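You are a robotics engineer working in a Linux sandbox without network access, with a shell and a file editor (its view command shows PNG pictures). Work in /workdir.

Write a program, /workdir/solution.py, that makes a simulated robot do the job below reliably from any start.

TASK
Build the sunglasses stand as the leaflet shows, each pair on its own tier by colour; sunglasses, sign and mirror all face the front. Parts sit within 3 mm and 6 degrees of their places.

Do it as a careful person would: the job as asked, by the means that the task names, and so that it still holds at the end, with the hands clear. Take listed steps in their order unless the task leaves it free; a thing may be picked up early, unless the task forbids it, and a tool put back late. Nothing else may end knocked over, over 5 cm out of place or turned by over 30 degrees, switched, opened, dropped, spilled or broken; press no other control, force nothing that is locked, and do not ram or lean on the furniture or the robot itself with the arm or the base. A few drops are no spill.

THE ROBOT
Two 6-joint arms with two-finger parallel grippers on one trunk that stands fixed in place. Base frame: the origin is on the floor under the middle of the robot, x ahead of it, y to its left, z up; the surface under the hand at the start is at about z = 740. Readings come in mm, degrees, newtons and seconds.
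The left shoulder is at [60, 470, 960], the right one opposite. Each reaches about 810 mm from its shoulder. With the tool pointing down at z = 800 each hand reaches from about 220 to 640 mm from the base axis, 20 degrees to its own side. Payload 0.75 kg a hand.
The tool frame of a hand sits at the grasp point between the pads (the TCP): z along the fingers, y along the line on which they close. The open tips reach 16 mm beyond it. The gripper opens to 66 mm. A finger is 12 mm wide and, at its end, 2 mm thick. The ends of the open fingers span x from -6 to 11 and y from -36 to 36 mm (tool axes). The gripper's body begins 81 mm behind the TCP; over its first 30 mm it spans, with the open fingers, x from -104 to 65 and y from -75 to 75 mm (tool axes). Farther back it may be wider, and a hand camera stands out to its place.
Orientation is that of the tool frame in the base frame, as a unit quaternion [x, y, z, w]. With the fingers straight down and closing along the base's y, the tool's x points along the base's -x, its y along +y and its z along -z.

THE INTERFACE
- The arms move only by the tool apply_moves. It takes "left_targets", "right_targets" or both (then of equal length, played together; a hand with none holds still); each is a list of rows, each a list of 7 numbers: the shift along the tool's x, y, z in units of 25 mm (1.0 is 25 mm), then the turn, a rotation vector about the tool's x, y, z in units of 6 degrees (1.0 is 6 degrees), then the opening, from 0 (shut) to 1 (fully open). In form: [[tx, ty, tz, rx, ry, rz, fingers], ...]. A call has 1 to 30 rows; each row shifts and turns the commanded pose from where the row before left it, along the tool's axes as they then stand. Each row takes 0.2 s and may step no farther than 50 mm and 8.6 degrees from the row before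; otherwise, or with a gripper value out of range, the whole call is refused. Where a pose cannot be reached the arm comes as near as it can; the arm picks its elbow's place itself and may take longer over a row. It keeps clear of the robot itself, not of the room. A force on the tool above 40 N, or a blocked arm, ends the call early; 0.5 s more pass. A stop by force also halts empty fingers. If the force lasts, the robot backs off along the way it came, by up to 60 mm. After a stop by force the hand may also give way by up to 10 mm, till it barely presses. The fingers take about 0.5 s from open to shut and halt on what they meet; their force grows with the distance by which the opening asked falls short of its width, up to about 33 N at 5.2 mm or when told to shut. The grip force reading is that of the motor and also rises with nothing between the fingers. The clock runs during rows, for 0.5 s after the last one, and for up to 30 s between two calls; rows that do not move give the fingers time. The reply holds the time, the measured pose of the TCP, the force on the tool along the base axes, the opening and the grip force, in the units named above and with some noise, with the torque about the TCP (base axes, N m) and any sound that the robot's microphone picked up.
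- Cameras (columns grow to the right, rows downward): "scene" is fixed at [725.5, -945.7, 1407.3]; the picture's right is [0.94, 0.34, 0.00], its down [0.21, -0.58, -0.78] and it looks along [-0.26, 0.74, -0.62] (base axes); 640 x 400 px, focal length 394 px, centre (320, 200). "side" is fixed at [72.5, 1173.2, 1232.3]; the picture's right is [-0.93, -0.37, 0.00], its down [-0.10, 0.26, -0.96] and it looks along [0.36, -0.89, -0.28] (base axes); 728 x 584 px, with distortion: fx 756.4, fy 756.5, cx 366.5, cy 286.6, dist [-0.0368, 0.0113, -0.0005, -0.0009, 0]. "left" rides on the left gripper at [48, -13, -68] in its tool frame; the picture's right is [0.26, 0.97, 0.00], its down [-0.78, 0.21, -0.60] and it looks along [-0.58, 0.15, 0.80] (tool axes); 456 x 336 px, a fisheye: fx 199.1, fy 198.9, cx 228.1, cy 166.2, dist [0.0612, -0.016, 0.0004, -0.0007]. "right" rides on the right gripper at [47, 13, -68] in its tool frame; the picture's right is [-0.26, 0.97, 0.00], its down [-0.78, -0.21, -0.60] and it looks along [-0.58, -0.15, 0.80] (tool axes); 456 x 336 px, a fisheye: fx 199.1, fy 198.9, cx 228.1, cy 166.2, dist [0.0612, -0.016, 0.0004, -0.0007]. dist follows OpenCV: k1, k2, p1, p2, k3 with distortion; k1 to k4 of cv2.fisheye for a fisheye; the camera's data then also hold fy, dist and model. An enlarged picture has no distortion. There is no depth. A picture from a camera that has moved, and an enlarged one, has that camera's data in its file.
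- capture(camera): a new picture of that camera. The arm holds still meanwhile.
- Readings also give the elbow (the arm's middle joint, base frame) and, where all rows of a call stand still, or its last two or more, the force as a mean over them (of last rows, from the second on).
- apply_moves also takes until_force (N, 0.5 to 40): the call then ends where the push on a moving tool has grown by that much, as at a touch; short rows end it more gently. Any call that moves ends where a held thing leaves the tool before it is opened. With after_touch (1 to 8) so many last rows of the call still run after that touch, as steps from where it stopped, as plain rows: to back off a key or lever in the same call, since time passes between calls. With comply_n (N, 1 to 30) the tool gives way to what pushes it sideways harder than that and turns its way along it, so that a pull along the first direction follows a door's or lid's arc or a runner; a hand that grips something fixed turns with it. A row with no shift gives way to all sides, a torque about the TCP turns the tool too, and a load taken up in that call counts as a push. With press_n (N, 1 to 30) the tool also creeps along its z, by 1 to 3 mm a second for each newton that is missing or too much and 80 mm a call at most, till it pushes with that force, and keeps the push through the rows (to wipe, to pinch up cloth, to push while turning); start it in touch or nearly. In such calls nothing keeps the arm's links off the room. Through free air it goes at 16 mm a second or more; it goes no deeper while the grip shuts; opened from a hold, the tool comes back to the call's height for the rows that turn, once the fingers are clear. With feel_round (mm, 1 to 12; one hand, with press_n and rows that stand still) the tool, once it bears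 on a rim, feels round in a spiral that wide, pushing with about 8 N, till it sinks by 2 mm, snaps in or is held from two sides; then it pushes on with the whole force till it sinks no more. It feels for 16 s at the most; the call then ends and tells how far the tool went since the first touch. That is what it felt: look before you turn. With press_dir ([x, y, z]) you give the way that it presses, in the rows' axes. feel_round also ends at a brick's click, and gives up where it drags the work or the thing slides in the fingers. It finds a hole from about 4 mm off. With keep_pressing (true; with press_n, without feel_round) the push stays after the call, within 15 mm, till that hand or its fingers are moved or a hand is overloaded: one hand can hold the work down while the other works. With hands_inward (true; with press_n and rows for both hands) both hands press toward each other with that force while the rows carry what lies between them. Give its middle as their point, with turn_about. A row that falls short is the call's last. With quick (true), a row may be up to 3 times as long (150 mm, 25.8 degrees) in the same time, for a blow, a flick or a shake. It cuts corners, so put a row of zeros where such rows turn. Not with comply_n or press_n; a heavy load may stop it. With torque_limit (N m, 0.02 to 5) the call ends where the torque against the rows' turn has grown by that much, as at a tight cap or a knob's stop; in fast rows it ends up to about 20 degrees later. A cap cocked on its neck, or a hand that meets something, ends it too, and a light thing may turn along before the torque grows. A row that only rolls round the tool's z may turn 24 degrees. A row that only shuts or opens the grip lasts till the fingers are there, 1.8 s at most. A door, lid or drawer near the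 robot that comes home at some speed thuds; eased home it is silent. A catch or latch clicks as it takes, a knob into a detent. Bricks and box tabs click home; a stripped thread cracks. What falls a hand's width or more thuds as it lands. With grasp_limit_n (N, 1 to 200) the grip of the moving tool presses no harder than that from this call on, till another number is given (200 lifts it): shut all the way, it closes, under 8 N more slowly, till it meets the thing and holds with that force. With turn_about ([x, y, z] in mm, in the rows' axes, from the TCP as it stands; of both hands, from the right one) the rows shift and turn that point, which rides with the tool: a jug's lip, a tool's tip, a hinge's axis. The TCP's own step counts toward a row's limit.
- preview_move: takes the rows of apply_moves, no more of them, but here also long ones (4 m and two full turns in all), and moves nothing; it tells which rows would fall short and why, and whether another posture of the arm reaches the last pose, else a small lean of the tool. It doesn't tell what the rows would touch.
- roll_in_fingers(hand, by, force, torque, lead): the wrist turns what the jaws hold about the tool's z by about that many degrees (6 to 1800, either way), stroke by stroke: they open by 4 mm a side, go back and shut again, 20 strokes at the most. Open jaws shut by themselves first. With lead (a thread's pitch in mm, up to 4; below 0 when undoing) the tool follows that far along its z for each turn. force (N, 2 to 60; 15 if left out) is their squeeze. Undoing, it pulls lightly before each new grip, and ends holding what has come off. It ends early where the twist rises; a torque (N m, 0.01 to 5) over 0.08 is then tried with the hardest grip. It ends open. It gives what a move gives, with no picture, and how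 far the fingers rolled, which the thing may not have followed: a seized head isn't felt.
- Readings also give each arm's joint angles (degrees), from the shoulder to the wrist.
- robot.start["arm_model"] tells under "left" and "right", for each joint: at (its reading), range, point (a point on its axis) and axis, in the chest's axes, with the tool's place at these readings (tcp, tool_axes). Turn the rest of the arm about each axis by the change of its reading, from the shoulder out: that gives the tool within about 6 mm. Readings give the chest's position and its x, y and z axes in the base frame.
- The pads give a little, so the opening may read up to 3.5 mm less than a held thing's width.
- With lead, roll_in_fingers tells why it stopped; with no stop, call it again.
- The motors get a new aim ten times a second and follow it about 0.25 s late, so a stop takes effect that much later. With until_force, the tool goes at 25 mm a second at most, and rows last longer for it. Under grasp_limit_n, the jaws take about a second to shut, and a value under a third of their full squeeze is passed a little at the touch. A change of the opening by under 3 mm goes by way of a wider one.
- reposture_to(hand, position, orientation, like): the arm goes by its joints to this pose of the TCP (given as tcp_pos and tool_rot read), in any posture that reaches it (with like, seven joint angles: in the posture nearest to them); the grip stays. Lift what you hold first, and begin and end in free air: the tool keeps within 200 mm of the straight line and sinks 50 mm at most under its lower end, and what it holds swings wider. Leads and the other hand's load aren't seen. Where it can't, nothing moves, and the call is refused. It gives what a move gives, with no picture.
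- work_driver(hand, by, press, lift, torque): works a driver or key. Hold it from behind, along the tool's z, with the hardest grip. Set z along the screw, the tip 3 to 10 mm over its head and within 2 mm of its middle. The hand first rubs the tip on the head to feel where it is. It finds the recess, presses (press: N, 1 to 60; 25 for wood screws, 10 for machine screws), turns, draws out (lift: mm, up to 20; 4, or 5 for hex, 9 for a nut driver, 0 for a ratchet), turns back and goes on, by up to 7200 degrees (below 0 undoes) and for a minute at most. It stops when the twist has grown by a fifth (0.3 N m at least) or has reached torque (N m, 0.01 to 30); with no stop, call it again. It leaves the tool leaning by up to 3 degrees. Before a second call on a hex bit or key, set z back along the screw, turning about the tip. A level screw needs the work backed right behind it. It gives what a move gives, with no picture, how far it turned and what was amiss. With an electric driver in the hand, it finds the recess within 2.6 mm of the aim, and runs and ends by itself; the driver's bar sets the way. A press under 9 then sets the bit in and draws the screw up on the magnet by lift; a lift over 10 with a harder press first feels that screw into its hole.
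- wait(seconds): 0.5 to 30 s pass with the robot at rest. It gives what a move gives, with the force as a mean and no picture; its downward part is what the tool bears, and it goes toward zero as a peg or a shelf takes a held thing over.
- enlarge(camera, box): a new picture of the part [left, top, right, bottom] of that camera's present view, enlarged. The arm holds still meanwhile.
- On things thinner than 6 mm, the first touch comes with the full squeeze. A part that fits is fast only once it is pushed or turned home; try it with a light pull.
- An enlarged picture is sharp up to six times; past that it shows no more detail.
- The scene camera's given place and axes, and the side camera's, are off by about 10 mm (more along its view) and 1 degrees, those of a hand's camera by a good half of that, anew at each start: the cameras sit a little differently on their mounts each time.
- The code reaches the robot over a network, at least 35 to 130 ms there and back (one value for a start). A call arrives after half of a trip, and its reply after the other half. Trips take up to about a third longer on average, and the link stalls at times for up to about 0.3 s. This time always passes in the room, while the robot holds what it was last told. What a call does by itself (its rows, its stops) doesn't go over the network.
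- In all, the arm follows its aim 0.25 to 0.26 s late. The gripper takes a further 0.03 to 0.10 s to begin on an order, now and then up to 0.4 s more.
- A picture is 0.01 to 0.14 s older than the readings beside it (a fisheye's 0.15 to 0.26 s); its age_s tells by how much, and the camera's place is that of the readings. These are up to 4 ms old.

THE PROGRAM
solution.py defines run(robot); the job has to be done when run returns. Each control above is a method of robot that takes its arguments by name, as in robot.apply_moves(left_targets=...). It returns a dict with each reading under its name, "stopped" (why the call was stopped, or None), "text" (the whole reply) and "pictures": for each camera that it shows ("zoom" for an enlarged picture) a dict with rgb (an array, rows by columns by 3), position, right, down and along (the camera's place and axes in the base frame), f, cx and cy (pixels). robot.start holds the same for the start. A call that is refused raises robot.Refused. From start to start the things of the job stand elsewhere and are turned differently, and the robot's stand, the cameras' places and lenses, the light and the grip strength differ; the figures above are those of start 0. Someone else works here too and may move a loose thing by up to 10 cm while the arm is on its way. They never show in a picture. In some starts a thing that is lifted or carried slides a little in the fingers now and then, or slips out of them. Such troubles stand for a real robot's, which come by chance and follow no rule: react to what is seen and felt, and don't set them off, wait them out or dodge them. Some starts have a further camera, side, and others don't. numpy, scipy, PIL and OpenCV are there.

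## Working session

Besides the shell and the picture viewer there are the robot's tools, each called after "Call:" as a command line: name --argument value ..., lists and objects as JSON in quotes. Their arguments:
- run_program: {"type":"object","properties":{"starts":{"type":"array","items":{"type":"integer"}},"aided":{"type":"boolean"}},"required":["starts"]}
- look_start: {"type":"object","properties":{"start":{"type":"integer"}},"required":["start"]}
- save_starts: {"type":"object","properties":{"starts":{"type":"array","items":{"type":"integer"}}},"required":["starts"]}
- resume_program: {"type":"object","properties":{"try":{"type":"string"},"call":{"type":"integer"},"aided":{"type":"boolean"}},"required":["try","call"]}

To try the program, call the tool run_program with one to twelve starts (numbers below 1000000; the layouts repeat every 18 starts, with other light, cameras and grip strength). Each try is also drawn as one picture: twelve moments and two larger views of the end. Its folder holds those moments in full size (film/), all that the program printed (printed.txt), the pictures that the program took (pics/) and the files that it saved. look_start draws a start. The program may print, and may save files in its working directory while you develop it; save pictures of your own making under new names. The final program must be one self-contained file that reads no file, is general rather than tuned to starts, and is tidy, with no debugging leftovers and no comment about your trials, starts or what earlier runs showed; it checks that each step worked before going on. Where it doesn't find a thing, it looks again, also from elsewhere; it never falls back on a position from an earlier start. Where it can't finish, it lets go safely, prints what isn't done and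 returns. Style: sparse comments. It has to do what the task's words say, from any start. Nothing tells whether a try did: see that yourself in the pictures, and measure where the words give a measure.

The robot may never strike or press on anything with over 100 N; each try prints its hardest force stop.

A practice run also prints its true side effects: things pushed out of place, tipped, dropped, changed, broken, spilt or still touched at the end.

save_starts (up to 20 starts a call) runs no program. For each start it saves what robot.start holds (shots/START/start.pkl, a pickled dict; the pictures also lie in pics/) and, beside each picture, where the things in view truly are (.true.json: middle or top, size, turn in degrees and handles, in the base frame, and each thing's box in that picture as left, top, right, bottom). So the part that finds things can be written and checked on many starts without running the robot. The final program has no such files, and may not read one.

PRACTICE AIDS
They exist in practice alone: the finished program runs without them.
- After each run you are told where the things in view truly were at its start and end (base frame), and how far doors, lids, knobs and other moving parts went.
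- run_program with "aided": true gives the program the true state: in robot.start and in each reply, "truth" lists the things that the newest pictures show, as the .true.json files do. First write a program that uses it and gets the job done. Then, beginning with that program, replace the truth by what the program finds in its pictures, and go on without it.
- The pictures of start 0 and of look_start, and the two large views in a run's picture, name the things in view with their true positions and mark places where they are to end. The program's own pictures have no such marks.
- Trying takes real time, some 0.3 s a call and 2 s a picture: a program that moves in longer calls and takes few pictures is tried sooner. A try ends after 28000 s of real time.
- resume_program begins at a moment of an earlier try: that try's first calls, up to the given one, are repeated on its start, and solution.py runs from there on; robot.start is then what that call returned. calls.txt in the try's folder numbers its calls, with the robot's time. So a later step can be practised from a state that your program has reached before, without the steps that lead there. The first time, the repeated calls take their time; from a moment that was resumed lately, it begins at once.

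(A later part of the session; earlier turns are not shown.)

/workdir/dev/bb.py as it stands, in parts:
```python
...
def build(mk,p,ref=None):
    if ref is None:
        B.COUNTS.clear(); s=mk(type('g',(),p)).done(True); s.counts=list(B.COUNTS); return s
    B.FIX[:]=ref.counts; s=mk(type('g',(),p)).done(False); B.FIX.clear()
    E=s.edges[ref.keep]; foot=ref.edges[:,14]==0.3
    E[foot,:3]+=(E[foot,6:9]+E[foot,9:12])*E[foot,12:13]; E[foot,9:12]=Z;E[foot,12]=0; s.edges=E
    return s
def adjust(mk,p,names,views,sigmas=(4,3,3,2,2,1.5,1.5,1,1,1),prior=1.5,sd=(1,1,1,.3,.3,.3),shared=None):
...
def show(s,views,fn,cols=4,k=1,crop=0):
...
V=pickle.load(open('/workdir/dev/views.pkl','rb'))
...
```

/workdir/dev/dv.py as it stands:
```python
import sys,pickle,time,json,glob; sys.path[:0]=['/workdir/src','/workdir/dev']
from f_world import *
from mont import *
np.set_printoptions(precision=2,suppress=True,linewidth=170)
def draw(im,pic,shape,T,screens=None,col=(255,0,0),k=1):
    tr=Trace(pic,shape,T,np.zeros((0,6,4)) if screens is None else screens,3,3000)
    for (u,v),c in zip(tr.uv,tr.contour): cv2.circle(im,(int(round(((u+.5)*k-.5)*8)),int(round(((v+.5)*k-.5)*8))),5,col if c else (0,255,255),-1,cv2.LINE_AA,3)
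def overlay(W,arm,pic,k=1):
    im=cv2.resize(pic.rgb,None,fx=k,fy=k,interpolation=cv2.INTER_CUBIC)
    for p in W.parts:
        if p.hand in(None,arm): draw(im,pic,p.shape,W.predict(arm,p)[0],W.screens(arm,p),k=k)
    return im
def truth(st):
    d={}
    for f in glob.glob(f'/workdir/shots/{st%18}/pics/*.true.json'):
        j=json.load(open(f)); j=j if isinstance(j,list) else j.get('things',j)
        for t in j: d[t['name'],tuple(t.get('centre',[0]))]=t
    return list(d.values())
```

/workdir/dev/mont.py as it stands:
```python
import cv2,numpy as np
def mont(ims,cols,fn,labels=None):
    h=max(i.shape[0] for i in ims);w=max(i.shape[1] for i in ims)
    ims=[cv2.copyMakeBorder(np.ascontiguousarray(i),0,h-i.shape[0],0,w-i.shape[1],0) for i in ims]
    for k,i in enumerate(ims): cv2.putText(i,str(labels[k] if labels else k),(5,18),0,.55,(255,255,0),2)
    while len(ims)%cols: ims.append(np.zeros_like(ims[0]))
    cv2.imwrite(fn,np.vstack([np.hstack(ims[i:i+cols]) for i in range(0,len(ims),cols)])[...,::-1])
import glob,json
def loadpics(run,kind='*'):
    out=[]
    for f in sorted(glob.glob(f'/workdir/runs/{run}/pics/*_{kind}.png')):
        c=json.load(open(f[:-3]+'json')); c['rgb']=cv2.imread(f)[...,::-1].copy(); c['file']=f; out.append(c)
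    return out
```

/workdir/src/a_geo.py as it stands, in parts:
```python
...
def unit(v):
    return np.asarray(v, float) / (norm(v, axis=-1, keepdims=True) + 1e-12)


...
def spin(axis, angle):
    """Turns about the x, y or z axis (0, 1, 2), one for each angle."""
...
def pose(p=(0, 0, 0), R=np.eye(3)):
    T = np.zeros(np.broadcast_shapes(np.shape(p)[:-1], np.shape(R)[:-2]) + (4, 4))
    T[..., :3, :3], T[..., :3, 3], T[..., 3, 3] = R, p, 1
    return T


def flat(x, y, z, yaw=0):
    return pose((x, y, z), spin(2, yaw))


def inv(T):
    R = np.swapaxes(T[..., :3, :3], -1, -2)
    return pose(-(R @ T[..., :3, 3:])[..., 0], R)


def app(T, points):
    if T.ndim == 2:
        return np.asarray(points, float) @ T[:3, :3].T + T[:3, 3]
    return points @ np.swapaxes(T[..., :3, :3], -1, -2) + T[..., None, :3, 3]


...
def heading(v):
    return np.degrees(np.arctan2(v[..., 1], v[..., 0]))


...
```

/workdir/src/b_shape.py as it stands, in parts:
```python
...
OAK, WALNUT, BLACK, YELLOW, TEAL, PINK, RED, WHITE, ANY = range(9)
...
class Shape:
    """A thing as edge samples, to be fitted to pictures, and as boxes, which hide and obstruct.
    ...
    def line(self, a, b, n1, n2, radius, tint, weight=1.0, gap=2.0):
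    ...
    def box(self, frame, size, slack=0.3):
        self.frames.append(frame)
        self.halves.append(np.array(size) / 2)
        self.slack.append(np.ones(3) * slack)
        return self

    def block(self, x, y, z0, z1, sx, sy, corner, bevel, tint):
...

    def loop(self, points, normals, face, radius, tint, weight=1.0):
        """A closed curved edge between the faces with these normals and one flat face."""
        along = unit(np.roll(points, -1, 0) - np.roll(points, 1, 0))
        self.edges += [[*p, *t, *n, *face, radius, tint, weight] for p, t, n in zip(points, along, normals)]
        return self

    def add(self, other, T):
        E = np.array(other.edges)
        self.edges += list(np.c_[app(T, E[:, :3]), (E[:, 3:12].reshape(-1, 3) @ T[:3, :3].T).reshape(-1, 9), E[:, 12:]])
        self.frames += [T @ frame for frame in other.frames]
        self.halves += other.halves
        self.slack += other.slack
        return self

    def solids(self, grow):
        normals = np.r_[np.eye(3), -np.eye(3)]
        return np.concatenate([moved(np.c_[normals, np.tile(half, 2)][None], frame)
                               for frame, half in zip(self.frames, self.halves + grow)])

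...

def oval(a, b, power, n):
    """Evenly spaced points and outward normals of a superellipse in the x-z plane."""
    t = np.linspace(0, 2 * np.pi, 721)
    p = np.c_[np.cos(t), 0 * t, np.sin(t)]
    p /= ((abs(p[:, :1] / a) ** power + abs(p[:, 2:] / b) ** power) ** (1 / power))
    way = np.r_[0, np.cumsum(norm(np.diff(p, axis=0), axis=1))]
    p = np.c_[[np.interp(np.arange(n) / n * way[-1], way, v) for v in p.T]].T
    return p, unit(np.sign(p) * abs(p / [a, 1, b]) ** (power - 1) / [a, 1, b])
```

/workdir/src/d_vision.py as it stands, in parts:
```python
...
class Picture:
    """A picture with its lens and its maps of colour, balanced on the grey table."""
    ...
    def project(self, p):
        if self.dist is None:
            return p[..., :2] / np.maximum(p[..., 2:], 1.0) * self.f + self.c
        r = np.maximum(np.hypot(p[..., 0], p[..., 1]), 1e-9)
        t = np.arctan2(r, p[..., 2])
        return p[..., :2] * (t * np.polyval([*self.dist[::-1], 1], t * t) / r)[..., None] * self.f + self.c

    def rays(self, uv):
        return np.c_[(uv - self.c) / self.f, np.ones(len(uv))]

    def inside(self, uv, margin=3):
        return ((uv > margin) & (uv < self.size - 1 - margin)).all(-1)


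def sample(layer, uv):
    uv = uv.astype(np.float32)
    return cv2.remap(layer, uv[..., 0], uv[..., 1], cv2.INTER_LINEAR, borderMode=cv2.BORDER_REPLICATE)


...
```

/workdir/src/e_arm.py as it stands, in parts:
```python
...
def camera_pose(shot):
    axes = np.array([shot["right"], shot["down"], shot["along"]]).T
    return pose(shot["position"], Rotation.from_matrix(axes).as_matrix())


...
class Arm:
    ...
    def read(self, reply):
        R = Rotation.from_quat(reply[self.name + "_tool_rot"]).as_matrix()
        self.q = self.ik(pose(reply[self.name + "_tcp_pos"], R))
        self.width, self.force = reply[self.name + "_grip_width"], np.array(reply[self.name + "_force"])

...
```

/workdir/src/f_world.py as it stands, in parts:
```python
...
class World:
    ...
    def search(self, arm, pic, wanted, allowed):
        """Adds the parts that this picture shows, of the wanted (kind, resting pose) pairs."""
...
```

View /workdir/v/z.png

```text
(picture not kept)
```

View /workdir/v/m0.png

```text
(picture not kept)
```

```bash
cd /workdir
cd dev; cat > u3.py <<'E'
from bb import *
def rect(v,F,w,h,k=4):
    # picture of the plane y=0 of frame F, x in +-w/2, z in 0..h
    pic=Picture(v['shot'],v['white']); xs,zs=np.meshgrid(np.arange(w*k)/k-w/2,h-np.arange(h*k)/k)
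    uv=pic.project(app(inv(v['C'])@F,np.dstack([xs,0*xs,zs]).reshape(-1,3))).reshape(h*k,w*k,2)
    im=sample(pic.rgb,uv)
    for x in range(-w//20*10+10,w//2,10): cv2.line(im,((x+w//2)*k,h*k-(14 if x else 40)),((x+w//2)*k,h*k),(0,0,255))
    for z in range(0,h,10): cv2.line(im,(0,(h-z)*k),(14,(h-z)*k),(0,0,255))
    return im
if __name__=='__main__':
  ims=[]
  for n,(x,y,yaw) in dict(yellow=(337,263,-73),teal=(348,71,-99),pink=(490,115,-97)).items():
    vs=[v for v in V[0] if v['name']==n]; F=flat(x,y,740,yaw)
    ims.append(rect(vs[1],F@pose((0,-3,0)),160,56))
    ims.append(rect(vs[3],F@pose((68*(-1 if n=='yellow' else 1),70,0),spin(2,90)),160,56))
  mont(ims,2,'/workdir/v/z.png')
  # triangulate holder points
  vs=[v for v in V[0] if v['name']=='holder']
  def tri(obs):
    A=np.zeros((3,3));b=np.zeros(3)
    for i,u,w in obs:
        pic=Picture(vs[i]['shot']);C=vs[i]['C'];d=unit(C[:3,:3]@pic.rays(np.array([[u,w]]))[0]);M=np.eye(3)-np.outer(d,d);A+=M;b+=M@C[:3,3]
    return np.linalg.solve(A,b)
  print('sign top front A',tri([(0,41,226),(1,22,146),(5,58,192)]))
  print('sign top front B',tri([(0,254,264),(1,256,267),(5,255,265)]))
  print('sign bottom A',tri([(0,66,214),(1,46,65),(5,68,109)]))
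  print('sign bottom B',tri([(0,254,248),(1,271,203),(5,268,200)]))
  print('tab A',tri([(0,123,336),(3,297,347)]),tri([(0,123,336),(3,341,293)]))
E
python u3.py
```

```text
sign top front A [513.3  242.54 785.7 ]
sign top front B [536.   319.55 785.75]
sign bottom A [511.97 242.64 759.06]
sign bottom B [534.75 319.86 759.79]
tab A [569.31 250.01 752.66] [614.27 205.74 633.88]
```

View /workdir/v/z.png

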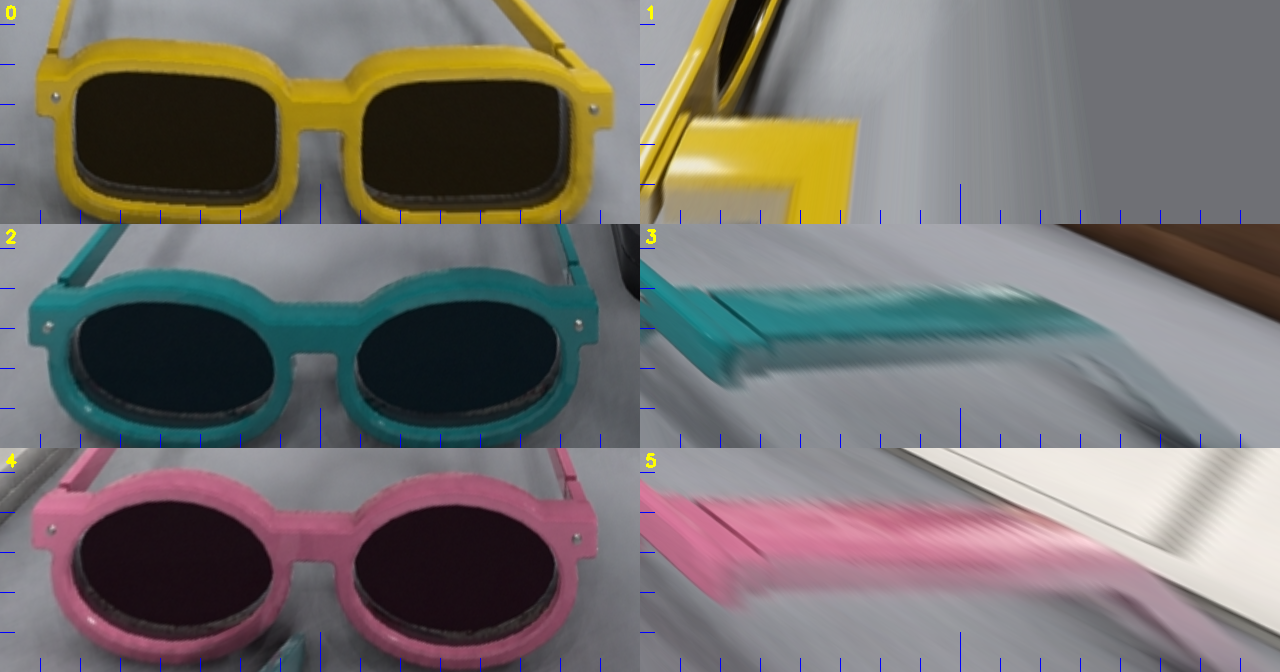

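```bash
cd /workdir/src; python - <<'E'
s=open('b_shape.py').read()
old=s[s.index("    def add(self, other, T):"):s.index("    def solids(self, grow):")]
new='''    def rod(self, a, b, thick, high, radius, tint, capped=False):
        a, b = np.array(a, float), np.array(b, float)
        way = unit(b - a)
        side = unit(np.cross(Z, way))
        up = np.cross(way, side)
        self.box(pose((a + b) / 2, np.c_[way, side, up]), (norm(b - a), thick, high), 0.25 + 0.3 * radius)
        u, v = side * (thick / 2 - radius), up * (high / 2 - radius)
        for i, j in itertools.product((1, -1), repeat=2):
            self.line(a + i * u + j * v, b + i * u + j * v, i * side, j * up, radius, tint)
        end = b - radius * way
        for i in (1, -1) if capped else ():
            self.line(end + i * u - v, end + i * u + v, i * side, way, radius, tint)
            self.line(end + i * v - u, end + i * v + u, i * up, way, radius, tint)
        return self

    def ring(self, x, z, a, b, power, rim, thick, radius, tint):
        """An upright oval frame with half axes a and b round a pane."""
        for half, way in ((np.array([a, b]) - radius, 1), (np.array([a, b]) - rim + radius, -1)):
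            points, normals = oval(*half, power, 90)
            for face in (Y, -Y):
                self.loop(points + [x, 0, z] + face * (thick / 2 - radius), way * normals, face, radius, tint)
        for t in np.radians([15, 36, 54, 75]):
            size = (2 * a - 2) * np.cos(t) ** (2 / power), thick - 2, (2 * b - 2) * np.sin(t) ** (2 / power)
            self.box(pose((x, 0, z)), size, (0.3, thick / 2 - 1.5, 0.3))
        return self

'''
s=s.replace(old,new)
open('b_shape.py','w').write(s)
E
cd ../dev; cat > u4.py <<'E'
from bb import *
def gl(tint):
  def mk(g):
    s=Shape(); zc=g.zc
    s.rod((-g.cx+g.a-1,0,g.bz),(g.cx-g.a+1,0,g.bz),6,g.bh,g.r2,tint)
    for k in(-1,1):
        s.ring(k*g.cx,zc,g.a,g.b,g.n,g.rim,6,g.r,tint)
        s.rod((k*(g.cx+g.a-1.5),0,g.ez),(k*g.ex,0,g.ez),6,g.eh,g.r2,tint,True)
        s.rod((k*g.x0,3,g.z0),(k*g.x1,g.y1,g.z1),g.tw,g.th,g.r3,tint)
        s.rod((k*g.x1,g.y1,g.z1),(k*g.x2,g.y2,g.z2),g.tw,g.th2,g.r3,tint,True)
    return s
  return mk
base=dict(cx=36,a=30.5,rim=5,r=1.5,r2=1,r3=.8,bz=28,bh=8,ez=30,eh=10,ex=71.5,x0=68,z0=30,x1=68,y1=105,z1=30,x2=68,y2=138,z2=4,tw=3.5,th=8,th2=8)
ims=[]
for n,tint,(x,y,yaw),p in(('yellow',YELLOW,(337,263,-73),dict(b=21.5,zc=21.5,n=3.6)),('teal',TEAL,(348,71,-99),dict(b=21,zc=21,n=2.3)),('pink',PINK,(490,115,-97),dict(b=23,zc=23,n=2))):
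    F=flat(x,y,740,yaw); vs=[]
    for st in V:
      for v in V[st]:
        T=inv(v['C'])@F; pic=Picture(v['shot'],v['white'])
        if v['name'] in('yellow','teal','pink','holder','any') and pic.inside(pic.project(app(T,[[0,0,20],[0,60,20]]))).all() and T[2,3]>0 and v['shot']['f']/norm(T[:3,3])>1.3: vs.append([pic,T,v['fing']])
    P={**base,**p}; P=adjust(gl(tint),P,list(P),vs,sigmas=(8,6,5,4,3,3,2,2,1.5,1.5,1,1),prior=1.5,shared=(.5,.5,.1,1,.1,.5))
    ims+=show(build(gl(tint),P),vs[:4],None)
mont(ims,4,'/workdir/v/z.png')
E
python u4.py
```

```text
cx=36.62(0.14) a=30.70(0.19) rim=4.31(0.26) r=1.32(0.27) r2=0.53(0.40) r3=0.57(0.70) bz=26.82(0.51) bh=7.58(0.49) ez=29.79(0.52) eh=9.63(0.49) ex=71.77(0.29) x0=69.84(0.25) z0=30.82(0.51) x1=69.53(0.27) y1=96.66(0.54) z1=31.06(0.57) x2=68.56(0.55) y2=134.39(0.77) z2=-0.63(0.85) tw=1.74(0.20) th=8.16(0.63) th2=8.10(0.52) b=21.46(0.18) zc=18.88(0.50) n=3.60(0.09) score [0.46 0.5  0.53] 4 shared [ 0.05 -0.28 -0.03 -0.41  0.15 -0.75]
cx=36.51(0.14) a=30.64(0.18) rim=4.55(0.22) r=1.50(0.25) r2=1.70(0.57) r3=1.41(0.57) bz=27.89(0.53) bh=8.93(0.65) ez=30.68(0.54) eh=10.72(0.64) ex=71.75(0.32) x0=69.56(0.26) z0=31.98(0.52) x1=70.00(0.26) y1=98.24(0.63) z1=28.45(0.66) x2=64.21(0.47) y2=132.55(1.04) z2=-0.33(0.97) tw=0.92(0.25) th=10.25(0.37) th2=8.52(0.39) b=21.47(0.17) zc=19.78(0.52) n=2.03(0.03) score [0.33 0.41 0.49] 4 shared [-0.81  0.26 -0.02  0.7   0.01  0.35]
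cx=36.23(0.13) a=30.14(0.15) rim=3.80(0.14) r=0.18(0.19) r2=0.32(0.41) r3=-1.02(0.60) bz=29.25(0.52) bh=7.76(0.46) ez=32.29(0.52) eh=9.77(0.45) ex=71.52(0.28) x0=68.97(0.25) z0=33.50(0.51) x1=69.66(0.26) y1=96.73(0.57) z1=31.34(0.62) x2=69.17(0.41) y2=132.93(0.91) z2=-1.73(0.92) tw=1.97(0.27) th=6.81(0.42) th2=7.15(0.41) b=22.75(0.14) zc=21.28(0.51) n=2.02(0.02) score [0.41 0.45 0.47] 4 shared [-0.83  0.32  0.    0.41 -0.   -0.53]
```

View /workdir/v/z.png

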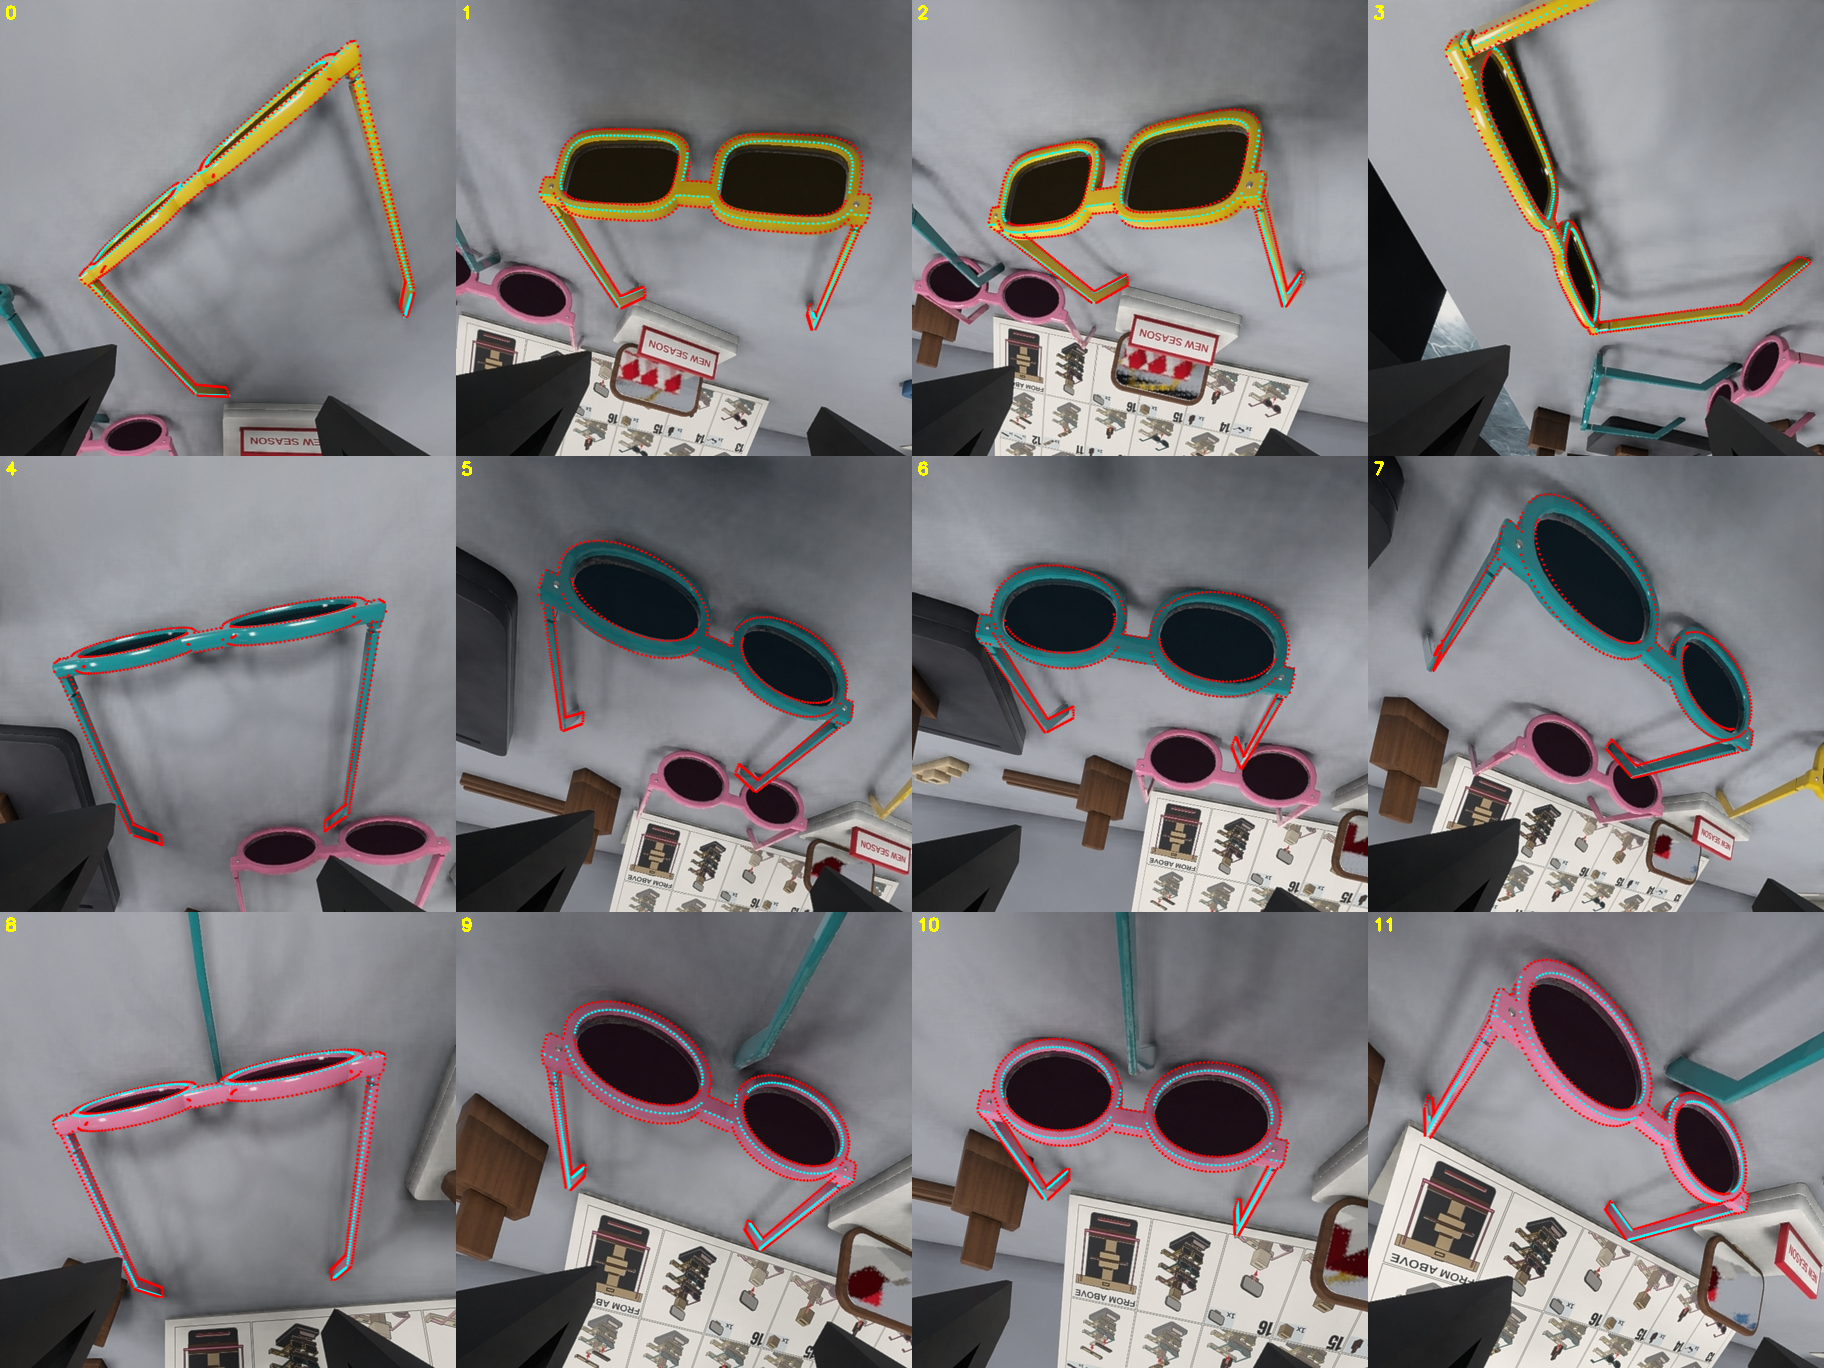

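```bash
cd /workdir/dev; cat > u5.py <<'E'
from u3 import *
vs=[v for v in V[0] if v['name']=='holder']; F=flat(527,280.3,738,-106.4)
ims=[rect(vs[1],F@pose((0,y,0)),140,100,3) for y in (-2.5,36)]+[rect(vs[0],F@pose((0,-35,21),spin(0,-90)),140,100,3)]
ims+=[rect(vs[5],F@pose((0,y,0)),140,100,3) for y in (-2.5,36)]+[rect(vs[3],F@pose((0,-35,21),spin(0,-90)),140,100,3)]
mont(ims,3,'/workdir/v/z.png')
E
python u5.py
```

```text
(no output)
```

View /workdir/v/z.png

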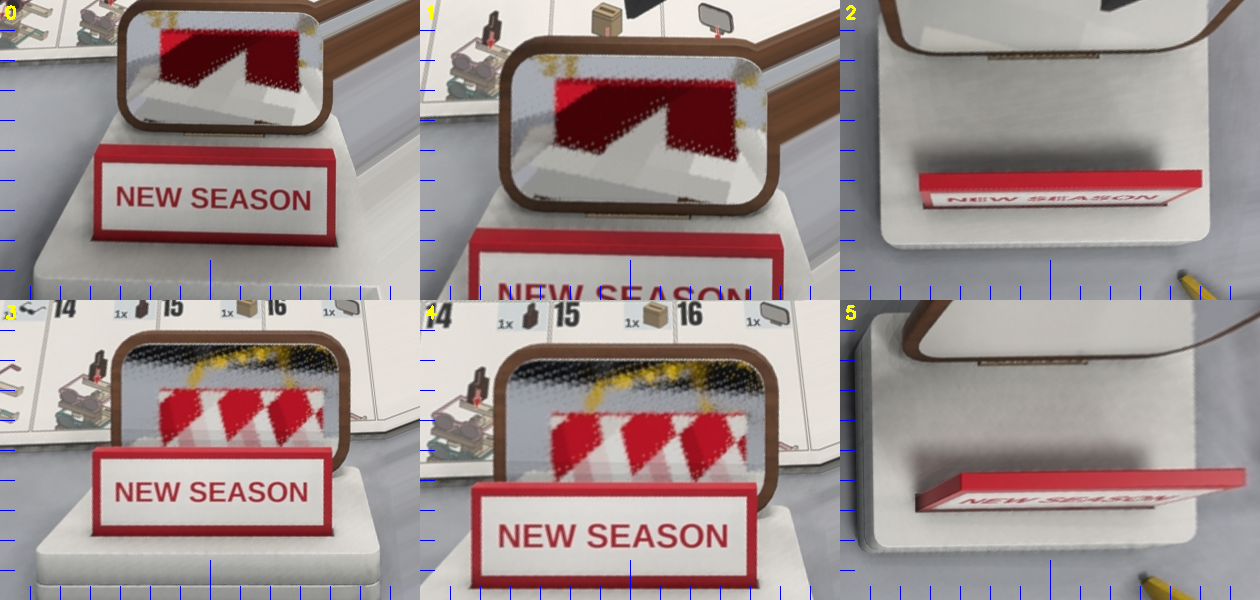

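```bash
cd /workdir/src; python - <<'E'
s=open('b_shape.py').read()
old=s[s.index("    def loop(self"):s.index("    def rod(self")]
new='''    def loop(self, points, side, face, radius, tint, weight=1.0):
        """A closed edge in an upright plane, between a flat face and the outer (1) or inner (-1) wall, or printed (0)."""
        along = unit(np.roll(points, -1, 0) - np.roll(points, 1, 0))
        for p, t in zip(points, along):
            self.edges.append([*p, *t, *(side * np.cross(Y, t) if side else face), *face, radius, tint, weight])
        return self

'''
s=s.replace(old,new)
old=s[s.index("    def ring(self"):s.index("    def solids(self")]
new='''    def plate(self, points, thick, radius, tint):
        """An upright plate whose outline, less the rounding, runs through these points."""
        centre = points.mean(0)
        for face in (Y, -Y):
            self.loop(points + face * (thick / 2 - radius), 1, face, radius, tint)
        corners = abs(points - centre)
        for corner in (corners[np.argmax(corners @ [np.cos(t), 0, np.sin(t)])] for t in np.radians([15, 45, 62, 80])):
            self.box(pose(centre), 2 * corner + Y * (thick - 2), (0.3, thick / 2 - 1.5, 0.3))
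        return self

'''
s=s.replace(old,new)
s=s[:s.index("def oval(")]+'''def oval(x, z, a, b, power, corner=None):
    """Evenly spaced points round an upright superellipse or, with a corner's size, a rounded oblong."""
    t = np.radians(np.arange(0.5, 361))
    half, size = np.array([a, 1, b]), np.array([corner or a, 1, corner or b])
    p = np.c_[np.cos(t), 0 * t, np.sin(t)]
    p = p / norm(p, power, axis=1, keepdims=True) * size + np.sign(p) * (half - size)
    way = np.r_[0, np.cumsum(norm(np.diff(p, axis=0), axis=1))]
    return np.array([np.interp(np.arange(100) / 100 * way[-1], way, v) for v in p.T]).T + [x, 0, z]
'''
open('b_shape.py','w').write(s)
E
cd ../dev; cat > u6.py <<'E'
from bb import *
def mk(g):
    s=Shape().block(0,g.hy,0,g.hh,g.hw,g.hd,g.hc,g.hb,WHITE)
    s.block(g.sx,0,g.hh,g.st,g.sw,g.sd,.3,.3,RED)
    s.loop(oval(g.sx,g.pz,g.pa,g.pb,2,.1)-Y*(g.sd/2+.1),0,-Y,0,RED,-1)
    s.plate(oval(g.mx,g.mz,g.ma-g.mr,g.mb-g.mr,2,g.mc-g.mr)+Y*g.my,g.mt,g.mr,WALNUT)
    s.loop(oval(g.mx,g.mz,g.ga,g.gb,2,g.gc)+Y*(g.my-g.mt/2),0,-Y,0,WALNUT,-1)
    return s
P=dict(hy=24,hh=21,hw=110,hd=80,hc=6,hb=1,sx=0,st=48,sw=80,sd=5,pz=35,pa=37,pb=10.5,mx=0,mz=53,ma=50,mb=30,mr=1,mc=14,my=48,mt=6,ga=46,gb=26,gc=11)
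F=flat(527.3,281.3,738,-106.4); vs=[]
for v in V[0]:
    T=inv(v['C'])@F; pic=Picture(v['shot'],v['white'])
    if v['name']=='holder' : vs.append([pic,T,v['fing']])
P=adjust(mk,P,list(P),vs,sigmas=(12,12,10,10,8,8,6,5,4,3,3,2,2,1.5,1.5,1,1),prior=3,shared=(.5,.5,.5,.3,.3,1),sd=(.7,.7,.7,.2,.2,.2))
show(build(mk,P),vs,'/workdir/v/z.png',3)
E
python u6.py
```

```text
hy=23.86(1.11) hh=24.15(0.83) hw=110.28(0.40) hd=81.43(2.21) hc=7.03(1.00) hb=7.46(0.94) sx=-0.69(0.13) st=48.30(0.38) sw=81.33(0.28) sd=-0.08(0.09) pz=33.02(0.38) pa=40.63(0.14) pb=11.27(0.08) mx=-1.26(0.13) mz=49.28(0.43) ma=50.30(0.23) mb=33.25(0.20) mr=4.69(0.49) mc=17.95(0.56) my=47.56(0.19) mt=6.96(0.20) ga=46.09(0.18) gb=27.59(0.13) gc=14.26(0.50) score [0.36 0.45 0.51] 6 shared [ 0.87  0.37  0.78 -0.09  0.25  0.44]
```

View /workdir/v/z.png

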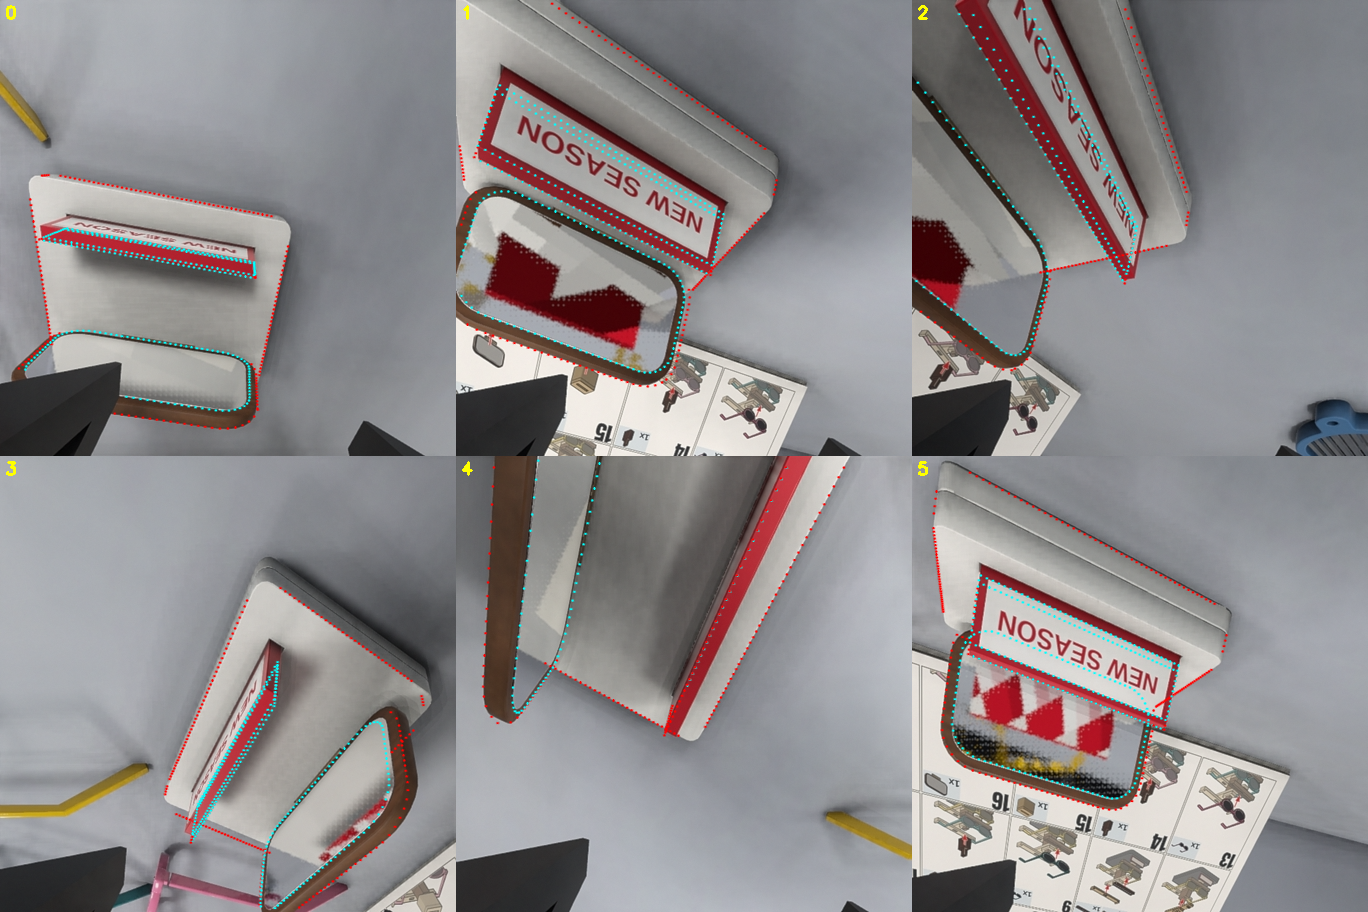

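```bash
cd /workdir/dev; cat > u6b.py <<'E'
exec(open('u6.py').read().split('P=dict')[0])
P=dict(hy=24,hh=21,hw=110,hd=78,hc=6,hb=.5,sx=0,st=48,sw=80,sd=5,pz=34.5,pa=37.3,pb=10.8,mx=0,mz=51,ma=49.5,mb=31,mr=1,mc=16,my=47,mt=6,ga=46,gb=27.5,gc=13)
F=flat(527.3,281.3,738,-106.2); vs=[]
for v in V[0]:
    T=inv(v['C'])@F; pic=Picture(v['shot'],v['white'])
    if v['name']=='holder' : vs.append([pic,T,v['fing']])
P=adjust(mk,P,['my','mz','hy','hh','hd'],vs,sigmas=(5,5,4,4,3,3,2,2),prior=3,shared=(1,1,.5,.3,.3,1),sd=(.7,.7,.7,.2,.2,.2))
P=adjust(mk,P,[n for n in P if n not in('hb','mr')],vs,sigmas=(3,2.5,2,2,2,1.5,1.5,1,1),prior=1,shared=(.5,.5,.5,.3,.3,1),sd=(.7,.7,.7,.2,.2,.2))
v=[vs[i] for i in (0,1,3)]; show(build(mk,P),v,'/workdir/v/z.png',3)
E
python u6b.py
```

```text
my=49.48(0.17) mz=50.53(0.23) hy=24.91(0.56) hh=19.79(0.19) hd=79.41(1.10) score [0.38 0.44 0.49] 6 shared [ 0.08 -0.94  0.18  0.04  0.22  0.32]
hy=24.90(0.27) hh=17.54(0.15) hw=110.58(0.26) hd=80.06(0.53) hc=5.93(0.51) sx=-0.20(0.12) st=45.83(0.17) sw=80.27(0.23) sd=5.13(0.08) pz=32.26(0.15) pa=37.25(0.12) pb=11.20(0.06) mx=-0.06(0.11) mz=49.16(0.22) ma=49.94(0.14) mb=30.69(0.12) mc=15.94(0.35) my=50.04(0.15) mt=6.31(0.11) ga=45.33(0.13) gb=26.14(0.11) gc=11.94(0.38) score [0.5  0.59 0.68] 6 shared [-0.04  0.38  1.03  0.2  -0.02 -0.06]
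```

View /workdir/v/z.png

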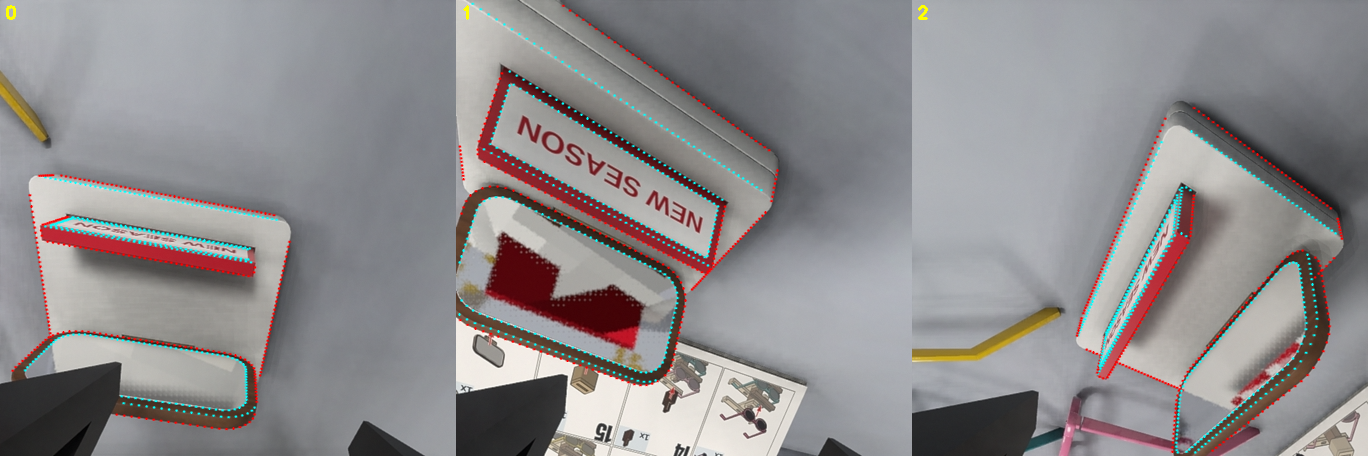

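```bash
cd /workdir/dev; cat > u7.py <<'E'
from bb import *
from scipy.optimize import least_squares
def tri(obs):
    A=np.zeros((3,3));b=np.zeros(3)
    for v,u,w in obs:
        pic=Picture(v['shot']);C=v['C'];d=unit(C[:3,:3]@pic.rays(np.array([[u,w]]))[0]);M=np.eye(3)-np.outer(d,d);A+=M;b+=M@C[:3,3]
    return np.linalg.solve(A,b)
g=lambda n:[v for v in V[0] if v['name']==n]
h=g('holder');p=g('pink')
A=tri([(h[1],350,385),(h[5],378,317),(h[2],168,396)]);B=tri([(p[3],42,215),(p[2],160,278),(p[1],124,281)]); print(A,B,norm(A-B),heading(B-A))
s=loadpics('002_start0','zoom')[0]; pic=Picture(s); C=camera_pose(s); n=np.cross(Z,unit(B-A))
def res(x):
    up=x[0]*(Z*np.cos(x[1])+n*np.sin(x[1])); pts=np.array([A,A+up,B+up])
    return (pic.project(app(inv(C),pts))+x[2:]-[[268,554],[62,118],[498,22]]).ravel()
r=least_squares(res,[250,.4,0,0]); print(r.x,np.degrees(r.x[1]),r.fun)
F=pose((A+B)/2,np.c_[unit(B-A),n,Z])@pose(R=spin(0,-np.degrees(r.x[1]))); W=norm(A-B);Hh=r.x[0]
xs,zs=np.meshgrid(np.linspace(-W/2-10,W/2+10,900),np.linspace(Hh+10,-10,750))
uv=pic.project(app(inv(C)@F,np.dstack([xs,0*xs,zs]).reshape(-1,3))).reshape(750,900,2)+r.x[2:]
cv2.imwrite('/workdir/v/z.png',sample(pic.rgb,uv)[...,::-1])
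ims=[cv2.imread(f'/workdir/shots/{i}/pics/000_scene.png')[...,::-1] for i in range(18)]
mont([cv2.resize(i,None,fx=.6,fy=.6,interpolation=cv2.INTER_AREA) for i in ims],5,'/workdir/v/m0.png')
E
python u7.py
```

```text
[694.54 429.8  751.6 ] [642.86  23.9  743.26] 409.2625965660718 -97.25646298400987
[302.28   0.46 -28.33  24.19] 26.382058685289543 [  1.37  -1.16  12.54  -7.7  -13.91   8.87]
```

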